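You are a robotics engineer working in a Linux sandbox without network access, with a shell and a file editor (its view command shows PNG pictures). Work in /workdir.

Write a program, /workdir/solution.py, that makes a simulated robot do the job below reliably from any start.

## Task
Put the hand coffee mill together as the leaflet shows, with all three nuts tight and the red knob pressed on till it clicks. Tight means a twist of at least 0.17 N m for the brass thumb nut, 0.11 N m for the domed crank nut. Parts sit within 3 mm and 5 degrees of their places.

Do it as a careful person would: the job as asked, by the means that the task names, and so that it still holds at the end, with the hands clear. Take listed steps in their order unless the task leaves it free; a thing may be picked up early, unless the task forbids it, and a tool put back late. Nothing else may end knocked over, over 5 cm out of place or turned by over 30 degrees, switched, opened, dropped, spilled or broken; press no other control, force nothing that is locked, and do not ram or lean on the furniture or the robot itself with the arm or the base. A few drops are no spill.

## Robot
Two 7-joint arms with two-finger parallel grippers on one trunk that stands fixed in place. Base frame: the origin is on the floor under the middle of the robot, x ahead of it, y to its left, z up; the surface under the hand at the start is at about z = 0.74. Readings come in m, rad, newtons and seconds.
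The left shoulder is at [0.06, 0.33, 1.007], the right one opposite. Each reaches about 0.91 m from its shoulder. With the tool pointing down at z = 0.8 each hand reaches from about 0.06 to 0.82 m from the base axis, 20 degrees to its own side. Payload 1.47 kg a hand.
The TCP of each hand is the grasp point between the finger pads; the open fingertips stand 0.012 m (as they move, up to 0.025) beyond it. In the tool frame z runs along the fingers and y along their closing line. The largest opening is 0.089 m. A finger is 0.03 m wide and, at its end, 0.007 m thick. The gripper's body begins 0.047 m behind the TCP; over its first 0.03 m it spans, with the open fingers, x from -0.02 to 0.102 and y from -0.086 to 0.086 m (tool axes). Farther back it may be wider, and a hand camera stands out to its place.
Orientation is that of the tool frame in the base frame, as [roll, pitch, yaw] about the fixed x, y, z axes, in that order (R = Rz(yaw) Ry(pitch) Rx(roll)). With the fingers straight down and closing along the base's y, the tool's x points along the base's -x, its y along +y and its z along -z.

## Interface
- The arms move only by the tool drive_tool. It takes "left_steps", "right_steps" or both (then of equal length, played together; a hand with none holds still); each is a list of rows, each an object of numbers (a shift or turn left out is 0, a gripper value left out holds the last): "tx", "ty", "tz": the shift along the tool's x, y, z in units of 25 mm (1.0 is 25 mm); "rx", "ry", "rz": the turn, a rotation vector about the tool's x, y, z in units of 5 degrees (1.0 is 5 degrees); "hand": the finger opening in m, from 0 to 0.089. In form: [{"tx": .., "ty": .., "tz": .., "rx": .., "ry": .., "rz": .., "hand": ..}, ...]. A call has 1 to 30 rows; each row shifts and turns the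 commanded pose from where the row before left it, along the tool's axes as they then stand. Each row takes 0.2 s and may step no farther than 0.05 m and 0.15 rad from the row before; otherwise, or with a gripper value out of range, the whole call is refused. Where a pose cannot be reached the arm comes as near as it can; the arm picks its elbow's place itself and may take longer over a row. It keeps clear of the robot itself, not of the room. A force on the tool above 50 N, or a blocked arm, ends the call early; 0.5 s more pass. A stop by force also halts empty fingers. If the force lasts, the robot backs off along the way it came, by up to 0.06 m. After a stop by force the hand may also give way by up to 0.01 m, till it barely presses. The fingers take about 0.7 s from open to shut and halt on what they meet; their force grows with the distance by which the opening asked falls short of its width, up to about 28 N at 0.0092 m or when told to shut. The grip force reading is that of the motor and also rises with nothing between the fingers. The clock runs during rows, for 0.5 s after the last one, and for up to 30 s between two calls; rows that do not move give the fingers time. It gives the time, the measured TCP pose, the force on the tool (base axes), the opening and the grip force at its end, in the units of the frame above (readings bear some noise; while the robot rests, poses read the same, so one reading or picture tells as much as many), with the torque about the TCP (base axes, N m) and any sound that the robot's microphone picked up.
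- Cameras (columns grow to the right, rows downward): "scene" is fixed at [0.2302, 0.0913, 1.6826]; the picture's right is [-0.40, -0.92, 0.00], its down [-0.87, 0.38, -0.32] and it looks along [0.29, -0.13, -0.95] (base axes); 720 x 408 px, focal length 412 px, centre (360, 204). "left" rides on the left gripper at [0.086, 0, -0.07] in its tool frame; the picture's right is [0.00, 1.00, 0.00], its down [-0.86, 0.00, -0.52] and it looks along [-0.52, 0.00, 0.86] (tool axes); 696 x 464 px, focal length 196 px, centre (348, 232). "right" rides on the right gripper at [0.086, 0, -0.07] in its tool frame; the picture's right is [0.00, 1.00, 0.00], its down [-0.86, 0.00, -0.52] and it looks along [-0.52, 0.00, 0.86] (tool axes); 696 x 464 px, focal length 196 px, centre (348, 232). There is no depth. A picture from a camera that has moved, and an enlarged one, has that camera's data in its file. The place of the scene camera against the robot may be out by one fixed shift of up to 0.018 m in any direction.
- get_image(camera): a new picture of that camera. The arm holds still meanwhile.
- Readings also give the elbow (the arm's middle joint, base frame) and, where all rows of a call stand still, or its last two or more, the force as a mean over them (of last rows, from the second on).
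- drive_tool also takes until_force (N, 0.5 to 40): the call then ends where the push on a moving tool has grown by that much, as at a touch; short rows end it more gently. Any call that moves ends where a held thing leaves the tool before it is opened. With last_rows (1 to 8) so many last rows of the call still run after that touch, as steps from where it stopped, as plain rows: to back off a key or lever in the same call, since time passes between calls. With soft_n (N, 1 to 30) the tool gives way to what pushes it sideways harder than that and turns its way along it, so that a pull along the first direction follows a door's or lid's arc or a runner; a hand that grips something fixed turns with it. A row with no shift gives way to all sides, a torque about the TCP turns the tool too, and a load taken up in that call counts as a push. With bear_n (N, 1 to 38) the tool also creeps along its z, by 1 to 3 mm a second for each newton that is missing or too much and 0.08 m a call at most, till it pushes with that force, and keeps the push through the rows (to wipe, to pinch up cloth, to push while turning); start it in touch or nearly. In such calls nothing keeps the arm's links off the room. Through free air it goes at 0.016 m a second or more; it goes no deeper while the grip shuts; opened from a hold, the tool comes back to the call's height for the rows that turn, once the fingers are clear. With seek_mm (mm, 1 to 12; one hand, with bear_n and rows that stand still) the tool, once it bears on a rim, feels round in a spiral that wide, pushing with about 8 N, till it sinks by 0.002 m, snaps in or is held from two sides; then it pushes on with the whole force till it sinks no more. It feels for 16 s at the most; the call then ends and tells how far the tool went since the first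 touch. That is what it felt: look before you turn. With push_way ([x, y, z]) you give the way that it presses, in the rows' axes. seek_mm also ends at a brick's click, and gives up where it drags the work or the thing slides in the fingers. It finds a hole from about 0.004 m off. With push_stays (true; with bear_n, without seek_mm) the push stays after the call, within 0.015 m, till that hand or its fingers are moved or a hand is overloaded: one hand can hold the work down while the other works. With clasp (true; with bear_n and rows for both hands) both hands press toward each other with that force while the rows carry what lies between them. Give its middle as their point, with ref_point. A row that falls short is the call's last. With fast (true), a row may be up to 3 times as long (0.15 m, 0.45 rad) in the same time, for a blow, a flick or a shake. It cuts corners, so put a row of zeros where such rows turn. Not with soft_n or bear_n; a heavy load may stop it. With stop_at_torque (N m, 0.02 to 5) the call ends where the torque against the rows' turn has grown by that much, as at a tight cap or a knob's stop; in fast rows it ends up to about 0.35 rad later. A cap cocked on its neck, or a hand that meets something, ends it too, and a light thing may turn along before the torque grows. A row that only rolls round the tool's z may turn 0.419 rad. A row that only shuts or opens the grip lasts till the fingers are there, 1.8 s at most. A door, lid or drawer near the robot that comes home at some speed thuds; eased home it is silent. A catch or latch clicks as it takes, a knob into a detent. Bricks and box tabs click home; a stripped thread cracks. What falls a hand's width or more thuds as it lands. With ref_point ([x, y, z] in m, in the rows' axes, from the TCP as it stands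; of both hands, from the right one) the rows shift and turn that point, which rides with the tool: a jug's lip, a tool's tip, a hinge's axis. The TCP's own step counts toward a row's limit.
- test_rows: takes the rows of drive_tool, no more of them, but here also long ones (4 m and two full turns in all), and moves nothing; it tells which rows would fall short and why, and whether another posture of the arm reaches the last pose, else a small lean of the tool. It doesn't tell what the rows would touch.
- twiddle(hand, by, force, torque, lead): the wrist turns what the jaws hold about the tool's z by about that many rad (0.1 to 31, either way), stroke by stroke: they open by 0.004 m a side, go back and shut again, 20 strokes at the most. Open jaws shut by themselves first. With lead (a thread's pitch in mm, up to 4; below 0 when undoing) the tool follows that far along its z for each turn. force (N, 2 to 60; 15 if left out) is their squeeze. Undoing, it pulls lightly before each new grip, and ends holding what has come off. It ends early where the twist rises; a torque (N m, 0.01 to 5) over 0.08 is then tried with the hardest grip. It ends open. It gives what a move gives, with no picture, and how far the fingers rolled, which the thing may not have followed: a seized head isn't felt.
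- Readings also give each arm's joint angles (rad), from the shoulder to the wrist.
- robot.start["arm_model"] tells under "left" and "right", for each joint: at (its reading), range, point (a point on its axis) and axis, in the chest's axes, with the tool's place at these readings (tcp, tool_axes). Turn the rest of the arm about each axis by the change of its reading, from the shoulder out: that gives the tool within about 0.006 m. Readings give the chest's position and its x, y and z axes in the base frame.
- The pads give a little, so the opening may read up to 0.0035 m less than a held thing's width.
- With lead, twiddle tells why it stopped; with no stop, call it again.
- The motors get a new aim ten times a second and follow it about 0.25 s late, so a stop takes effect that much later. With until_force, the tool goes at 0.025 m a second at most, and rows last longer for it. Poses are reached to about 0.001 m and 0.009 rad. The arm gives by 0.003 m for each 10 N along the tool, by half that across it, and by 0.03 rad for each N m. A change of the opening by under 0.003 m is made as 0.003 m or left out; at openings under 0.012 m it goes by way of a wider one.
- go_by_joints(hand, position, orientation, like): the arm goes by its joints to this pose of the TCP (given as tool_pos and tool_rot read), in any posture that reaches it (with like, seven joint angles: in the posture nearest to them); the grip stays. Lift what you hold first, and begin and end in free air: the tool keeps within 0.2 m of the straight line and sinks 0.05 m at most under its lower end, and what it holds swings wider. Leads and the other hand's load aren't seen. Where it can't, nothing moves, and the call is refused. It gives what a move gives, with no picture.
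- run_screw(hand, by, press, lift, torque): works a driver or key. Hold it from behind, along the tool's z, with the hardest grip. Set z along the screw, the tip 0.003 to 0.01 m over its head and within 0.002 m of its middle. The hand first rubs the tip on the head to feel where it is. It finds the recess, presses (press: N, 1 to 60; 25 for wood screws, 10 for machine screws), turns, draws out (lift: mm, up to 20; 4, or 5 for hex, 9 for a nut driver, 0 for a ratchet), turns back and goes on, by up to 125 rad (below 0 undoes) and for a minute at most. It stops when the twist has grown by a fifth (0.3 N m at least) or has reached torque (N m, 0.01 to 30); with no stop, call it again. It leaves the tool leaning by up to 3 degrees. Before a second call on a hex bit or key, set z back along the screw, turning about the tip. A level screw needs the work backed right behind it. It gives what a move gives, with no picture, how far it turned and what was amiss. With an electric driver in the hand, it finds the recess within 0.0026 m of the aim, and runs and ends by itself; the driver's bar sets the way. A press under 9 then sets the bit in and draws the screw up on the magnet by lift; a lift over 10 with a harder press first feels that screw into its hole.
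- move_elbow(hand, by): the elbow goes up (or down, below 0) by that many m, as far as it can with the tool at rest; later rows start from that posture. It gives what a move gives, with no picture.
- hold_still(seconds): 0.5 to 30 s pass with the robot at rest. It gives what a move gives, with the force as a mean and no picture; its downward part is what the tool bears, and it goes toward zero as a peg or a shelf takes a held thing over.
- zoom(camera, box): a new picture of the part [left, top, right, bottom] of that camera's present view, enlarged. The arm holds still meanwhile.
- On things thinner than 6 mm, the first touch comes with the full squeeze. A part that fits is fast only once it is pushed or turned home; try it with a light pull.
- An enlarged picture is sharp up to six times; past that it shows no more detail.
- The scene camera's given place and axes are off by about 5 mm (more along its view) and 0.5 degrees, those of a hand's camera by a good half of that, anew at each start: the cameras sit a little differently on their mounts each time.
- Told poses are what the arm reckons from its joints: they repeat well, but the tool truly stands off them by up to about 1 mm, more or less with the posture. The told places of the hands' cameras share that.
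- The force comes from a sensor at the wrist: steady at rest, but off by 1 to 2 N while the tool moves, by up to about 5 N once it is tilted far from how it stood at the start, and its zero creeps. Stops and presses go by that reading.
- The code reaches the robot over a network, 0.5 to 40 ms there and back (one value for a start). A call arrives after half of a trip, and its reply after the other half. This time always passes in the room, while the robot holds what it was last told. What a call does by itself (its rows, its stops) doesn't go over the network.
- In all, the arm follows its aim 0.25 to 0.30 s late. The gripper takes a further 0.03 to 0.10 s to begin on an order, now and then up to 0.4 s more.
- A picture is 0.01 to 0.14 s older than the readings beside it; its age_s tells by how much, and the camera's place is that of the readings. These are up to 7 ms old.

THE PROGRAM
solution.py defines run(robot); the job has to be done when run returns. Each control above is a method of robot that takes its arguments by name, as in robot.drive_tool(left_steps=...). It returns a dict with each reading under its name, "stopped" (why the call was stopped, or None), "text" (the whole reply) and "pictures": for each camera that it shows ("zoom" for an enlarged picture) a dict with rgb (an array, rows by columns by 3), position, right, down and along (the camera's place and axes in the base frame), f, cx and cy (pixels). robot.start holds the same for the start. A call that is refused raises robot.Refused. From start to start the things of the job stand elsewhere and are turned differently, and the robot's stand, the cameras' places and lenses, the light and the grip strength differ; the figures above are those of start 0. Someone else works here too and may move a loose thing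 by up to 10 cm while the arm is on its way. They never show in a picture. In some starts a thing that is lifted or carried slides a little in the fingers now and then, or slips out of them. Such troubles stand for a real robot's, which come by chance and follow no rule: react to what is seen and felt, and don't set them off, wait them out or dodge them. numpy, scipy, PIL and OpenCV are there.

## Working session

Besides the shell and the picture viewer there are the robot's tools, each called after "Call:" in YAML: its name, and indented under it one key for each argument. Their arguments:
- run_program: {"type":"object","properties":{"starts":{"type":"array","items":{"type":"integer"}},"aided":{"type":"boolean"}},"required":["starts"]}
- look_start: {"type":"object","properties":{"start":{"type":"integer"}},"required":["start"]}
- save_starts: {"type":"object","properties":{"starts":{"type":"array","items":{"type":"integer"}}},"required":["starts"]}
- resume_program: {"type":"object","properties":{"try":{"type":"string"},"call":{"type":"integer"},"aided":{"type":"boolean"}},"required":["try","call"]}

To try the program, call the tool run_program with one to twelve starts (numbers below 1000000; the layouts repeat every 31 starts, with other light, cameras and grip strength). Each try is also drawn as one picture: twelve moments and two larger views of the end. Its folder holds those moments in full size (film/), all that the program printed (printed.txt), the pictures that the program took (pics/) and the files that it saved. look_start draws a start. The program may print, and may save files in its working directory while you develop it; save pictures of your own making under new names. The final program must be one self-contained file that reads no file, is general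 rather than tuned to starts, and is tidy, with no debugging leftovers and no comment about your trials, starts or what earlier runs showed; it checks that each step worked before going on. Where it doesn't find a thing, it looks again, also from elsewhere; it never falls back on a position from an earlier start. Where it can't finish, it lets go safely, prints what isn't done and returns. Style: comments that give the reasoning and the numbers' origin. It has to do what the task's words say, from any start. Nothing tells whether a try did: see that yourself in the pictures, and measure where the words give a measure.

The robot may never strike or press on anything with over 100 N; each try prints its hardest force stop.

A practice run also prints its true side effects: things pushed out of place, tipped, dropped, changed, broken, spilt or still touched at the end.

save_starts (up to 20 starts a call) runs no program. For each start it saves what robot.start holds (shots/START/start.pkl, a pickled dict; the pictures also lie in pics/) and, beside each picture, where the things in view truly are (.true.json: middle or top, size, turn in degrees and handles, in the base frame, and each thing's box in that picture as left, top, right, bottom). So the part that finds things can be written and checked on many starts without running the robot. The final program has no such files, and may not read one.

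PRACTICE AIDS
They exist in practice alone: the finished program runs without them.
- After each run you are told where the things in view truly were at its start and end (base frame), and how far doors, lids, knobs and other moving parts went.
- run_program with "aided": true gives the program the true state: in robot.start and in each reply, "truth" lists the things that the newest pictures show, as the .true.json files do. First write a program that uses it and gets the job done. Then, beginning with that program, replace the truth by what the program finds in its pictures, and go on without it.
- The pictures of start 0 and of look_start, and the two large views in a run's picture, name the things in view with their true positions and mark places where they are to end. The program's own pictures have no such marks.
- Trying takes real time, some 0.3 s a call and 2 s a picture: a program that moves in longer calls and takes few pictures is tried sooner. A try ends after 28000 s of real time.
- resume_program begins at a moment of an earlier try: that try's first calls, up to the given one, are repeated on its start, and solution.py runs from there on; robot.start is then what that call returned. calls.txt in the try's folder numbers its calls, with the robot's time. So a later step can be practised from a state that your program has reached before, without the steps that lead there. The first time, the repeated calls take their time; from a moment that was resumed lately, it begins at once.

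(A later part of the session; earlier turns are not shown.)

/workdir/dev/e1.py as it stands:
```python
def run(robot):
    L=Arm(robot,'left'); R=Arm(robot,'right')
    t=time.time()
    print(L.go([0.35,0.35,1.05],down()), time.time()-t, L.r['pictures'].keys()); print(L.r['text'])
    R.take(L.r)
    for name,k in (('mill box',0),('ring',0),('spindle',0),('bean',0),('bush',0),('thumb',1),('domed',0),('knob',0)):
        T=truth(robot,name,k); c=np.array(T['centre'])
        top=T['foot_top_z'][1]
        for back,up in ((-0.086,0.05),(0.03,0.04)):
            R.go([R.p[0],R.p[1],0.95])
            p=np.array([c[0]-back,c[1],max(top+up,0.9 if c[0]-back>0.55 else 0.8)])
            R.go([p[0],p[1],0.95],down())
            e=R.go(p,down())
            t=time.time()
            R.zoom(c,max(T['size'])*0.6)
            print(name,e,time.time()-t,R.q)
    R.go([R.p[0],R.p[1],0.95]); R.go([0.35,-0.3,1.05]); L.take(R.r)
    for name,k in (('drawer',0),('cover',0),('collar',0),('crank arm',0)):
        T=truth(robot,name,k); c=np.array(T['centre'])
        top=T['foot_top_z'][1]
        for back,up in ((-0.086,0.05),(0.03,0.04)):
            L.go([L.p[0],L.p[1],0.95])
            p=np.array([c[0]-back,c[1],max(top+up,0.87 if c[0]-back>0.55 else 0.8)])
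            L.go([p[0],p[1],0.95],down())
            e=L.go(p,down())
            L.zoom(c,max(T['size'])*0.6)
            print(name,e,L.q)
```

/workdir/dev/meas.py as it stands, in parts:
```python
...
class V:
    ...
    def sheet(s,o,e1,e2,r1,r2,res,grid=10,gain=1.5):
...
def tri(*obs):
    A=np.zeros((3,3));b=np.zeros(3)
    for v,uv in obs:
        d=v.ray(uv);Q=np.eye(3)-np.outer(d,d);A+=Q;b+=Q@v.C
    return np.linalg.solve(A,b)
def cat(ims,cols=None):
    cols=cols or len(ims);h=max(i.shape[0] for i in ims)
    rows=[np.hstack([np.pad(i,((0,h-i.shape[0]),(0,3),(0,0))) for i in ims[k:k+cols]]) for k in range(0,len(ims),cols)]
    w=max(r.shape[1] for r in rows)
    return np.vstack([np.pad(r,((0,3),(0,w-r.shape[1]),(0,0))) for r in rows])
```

View /workdir/pics/t.png

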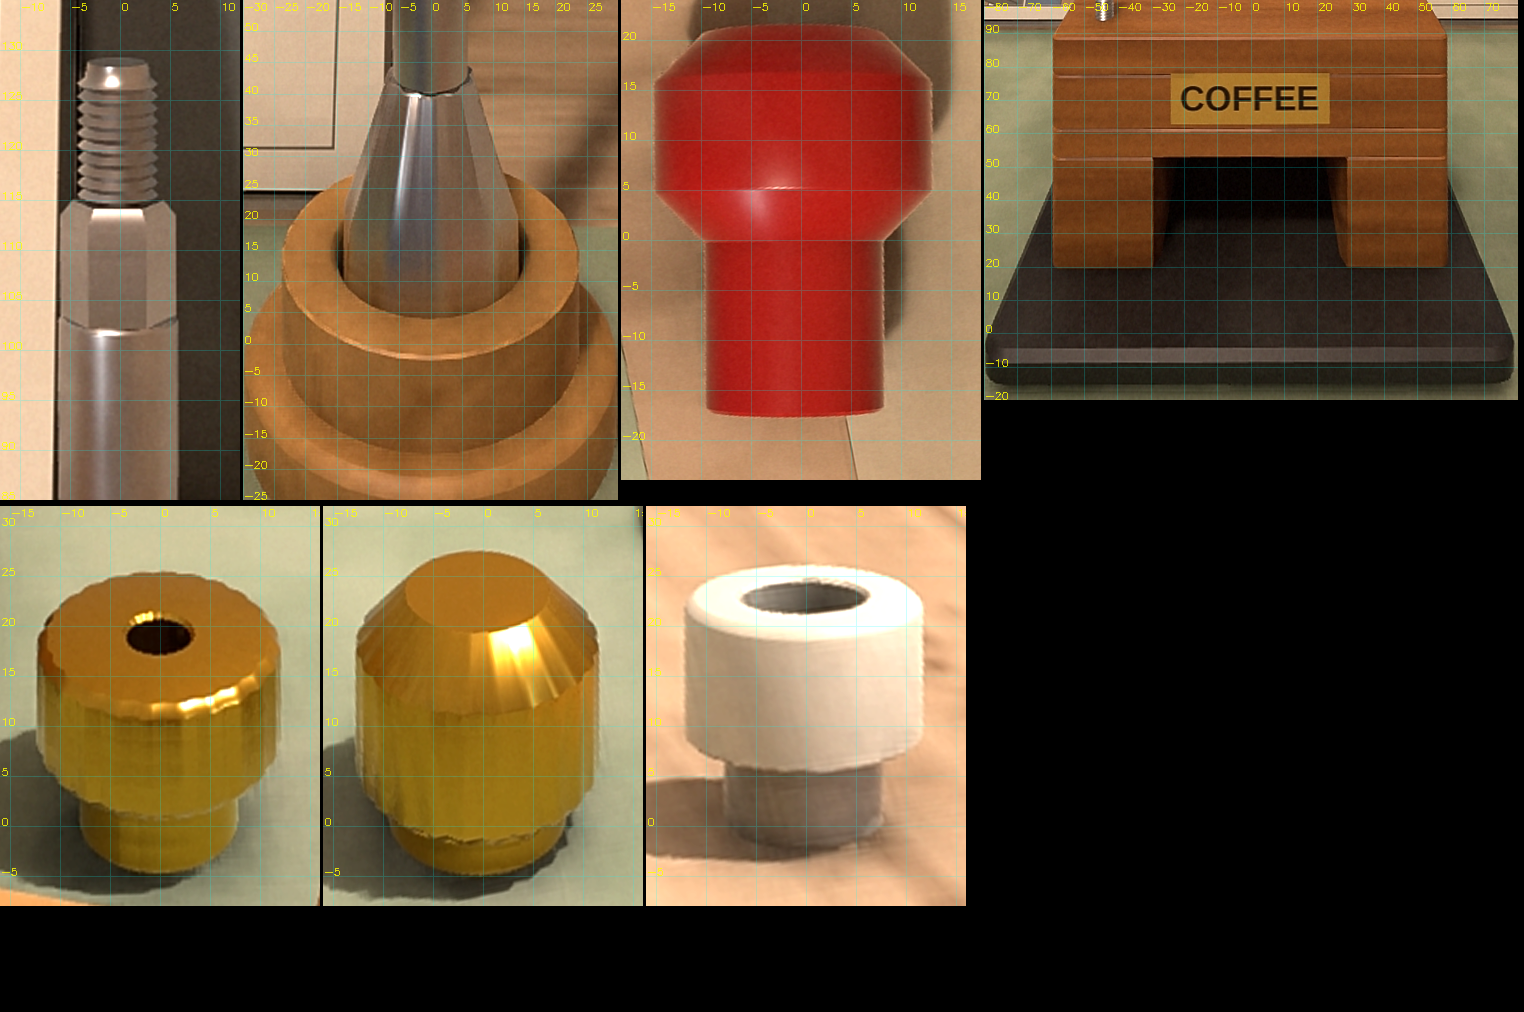

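```bash
cd /workdir/dev; cat > m2.py <<'EOF'
from meas import *
A='/workdir/runs/007_start0/pics/';B='/workdir/runs/003_start0/pics/'
v11,v14,v18,v6,vb=[V(f,'right') for f in (A+'011_zoom',A+'014_zoom',A+'018_zoom',B+'006_zoom',B+'011_zoom')]
k=696/400
def px(x,y,c,r): return ((x-400*c)*k,(y-266*r)*k)
print('near left top corner',tri((v11,px(72,358,0,1)),(v14,px(878,442,2,1)),(v6,(543,93)),(vb,(1229-696,153))))
print('near right top corner',tri((v11,px(315,358,0,1)),(v14,px(1059,508,2,1)),(v6,(165,92)),(vb,(849-696,152))))
print('hole',tri((v11,px(193.5,314,0,1)),(v14,px(998.5,387,2,1)),(v6,(348,278)),(vb,(1039-696,298))))
print('pin',tri((v18,px(199,669,0,2)),(v14,px(998,390,2,1)),(v6,(344,267)),(vb,(1039-696,266))))
def top(v,o,z,h,res,yaw=0,grid=10,hy=None,gain=1.5):
    c,s=np.cos(np.radians(yaw)),np.sin(np.radians(yaw));hy=hy or h
    return v.sheet([o[0],o[1],z],[s,-c,0],[c,s,0],(-h,h),(-hy,hy),res,grid,gain)
ims=[top(v14,(660,-35),826,80,.33),top(v14,(660,-35),752,90,.37),top(V(A+'015_zoom','right'),(660,-35),826,26,.11,0,5,gain=2.5),
 top(V(A+'021_zoom','right'),(632,-179),790,34,.15,-3,5,gain=2.5),top(V(A+'021_zoom','right'),(632,-179),746,25,.36,-3,10,85,gain=2),
 top(V(A+'025_zoom','left'),(565,121),773,40,.28,-11,10,65),top(V(B+'114_zoom','left'),(343,128),750,16,.23,21,5,55),top(V(B+'118_zoom','left'),(343,128),750,16,.23,21,5,55),
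 V(A+'027_zoom','left').sheet([565+25*np.sin(np.radians(11)),121+25*np.cos(np.radians(11)),740],[-np.cos(np.radians(11)),np.sin(np.radians(11)),0],[0,0,1],(-60,65),(-20,70),.3,10)]
cv2.imwrite('/workdir/pics/t.png',cat([cat(ims[:3]),cat(ims[3:])],1))
EOF
python3 m2.py
```

```text
near left top corner [607.22  27.7  823.75]
near right top corner [607.47 -97.15 823.04]
hole [668.81 -34.26 823.5 ]
pin [669.56 -34.16 802.22]
```

View /workdir/pics/t.png

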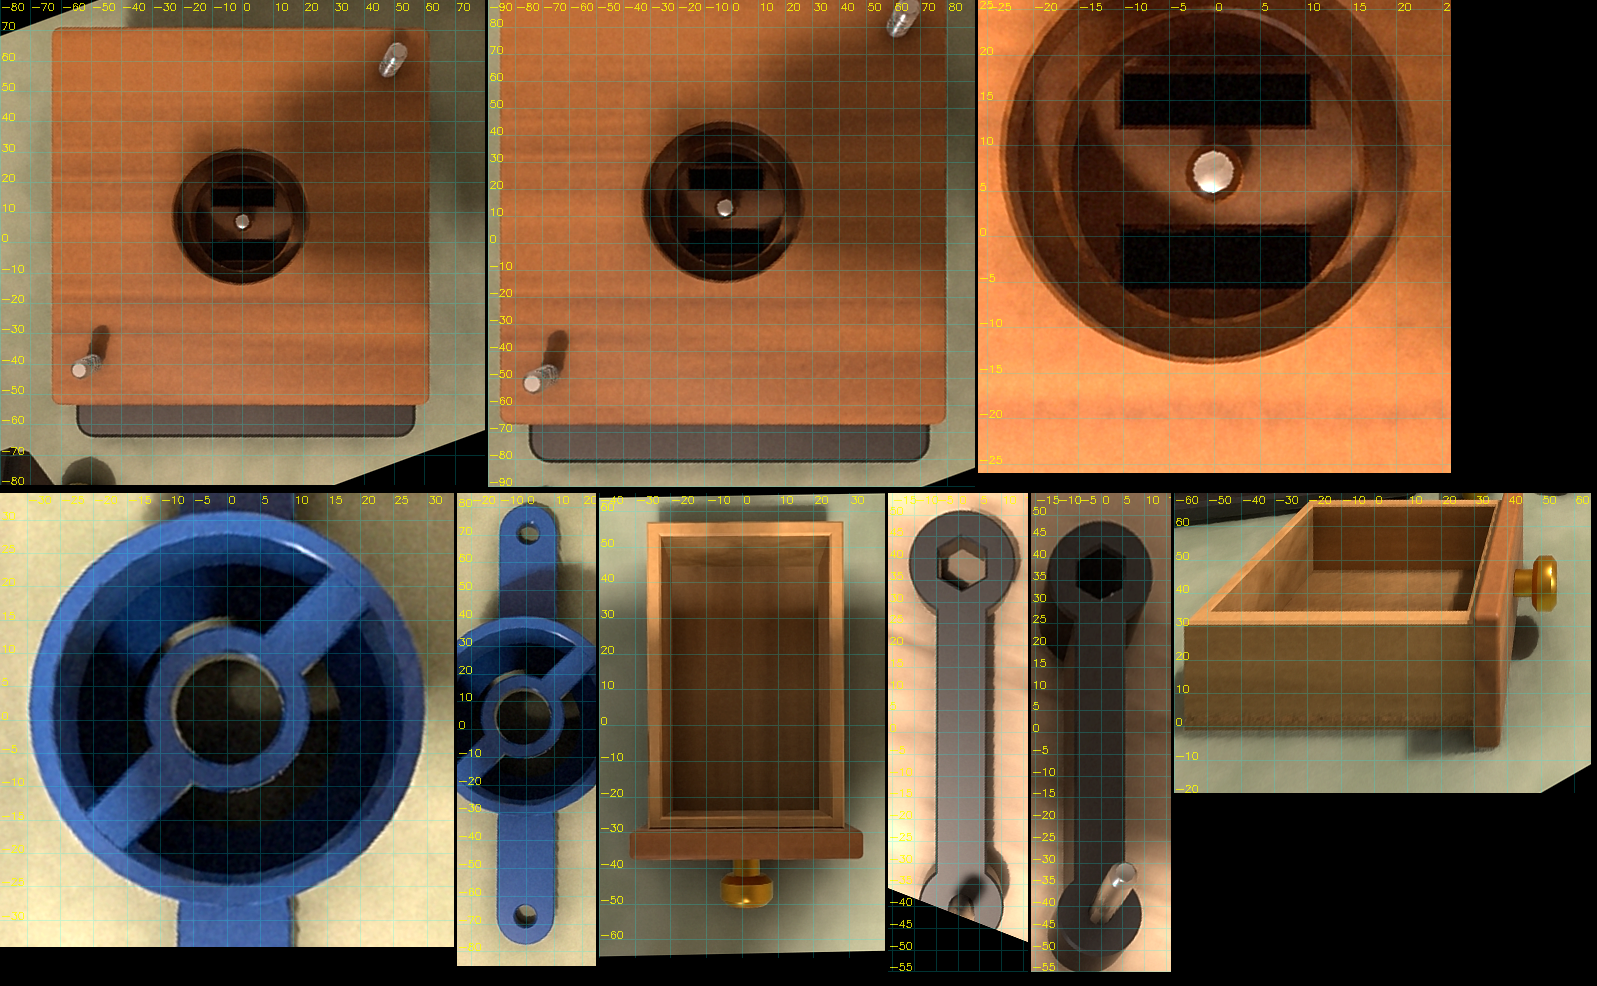

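```bash
cd /workdir/dev; cat > m3.py <<'EOF'
from meas import *
A='/workdir/runs/007_start0/pics/'
v=V(A+'011_zoom','right')
a=v.sheet([607.3,-34.6,740],[0,-1,0],[0,0,1],(-70,70),(0,95),.28,5,2)
s=V('/workdir/shots/15/pics/000_scene','right',np.zeros(6)); 
b=s.sheet([670,65,740],[0,-1,0],[1,0,0],(-620,620),(-380,300),1.1,50,1.6)
v=V(A+'012_right','right')
c=cv2.resize(cv2.convertScaleAbs(v.rgb[50:290,:,::-1],alpha=1.5),None,fx=2,fy=2,interpolation=cv2.INTER_CUBIC)
cv2.imwrite('/workdir/pics/t.png',cat([cat([b,a]),c],1))
import glob
seen={}
for s in range(16):
    T=[t for c in ('scene','left','right') for t in json.load(open(f'/workdir/shots/{s}/pics/000_{c}.true.json'))['things']]
    bx=[t for t in T if 'mill box' in t['name']]
    if bx:
        for t in T: 
            if not any(k in t['name'] for k in ('drawer','burr','hopper','bush','collar','crank','thumb')): seen[t['name'],tuple(np.round(np.subtract(t['centre'][:2],bx[0]['centre'][:2])*1000-[10,0],-1))]=(t['size'],t['foot_top_z'])
for k in seen: print(k[0],*k[1],seen[k])
EOF
python3 m3.py
```

```text
black handwheel -170.0 280.0 ([0.044, 0.044, 0.012], [0.74, 0.752])
black handwheel -100.0 280.0 ([0.044, 0.044, 0.012], [0.74, 0.752])
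black handwheel -20.0 280.0 ([0.044, 0.044, 0.012], [0.74, 0.752])
coffee mill box -10.0 0.0 ([0.15, 0.166, 0.103], [0.74, 0.843])
drip tower stand -140.0 -360.0 ([0.152, 0.152, 0.228], [0.74, 0.967])
```

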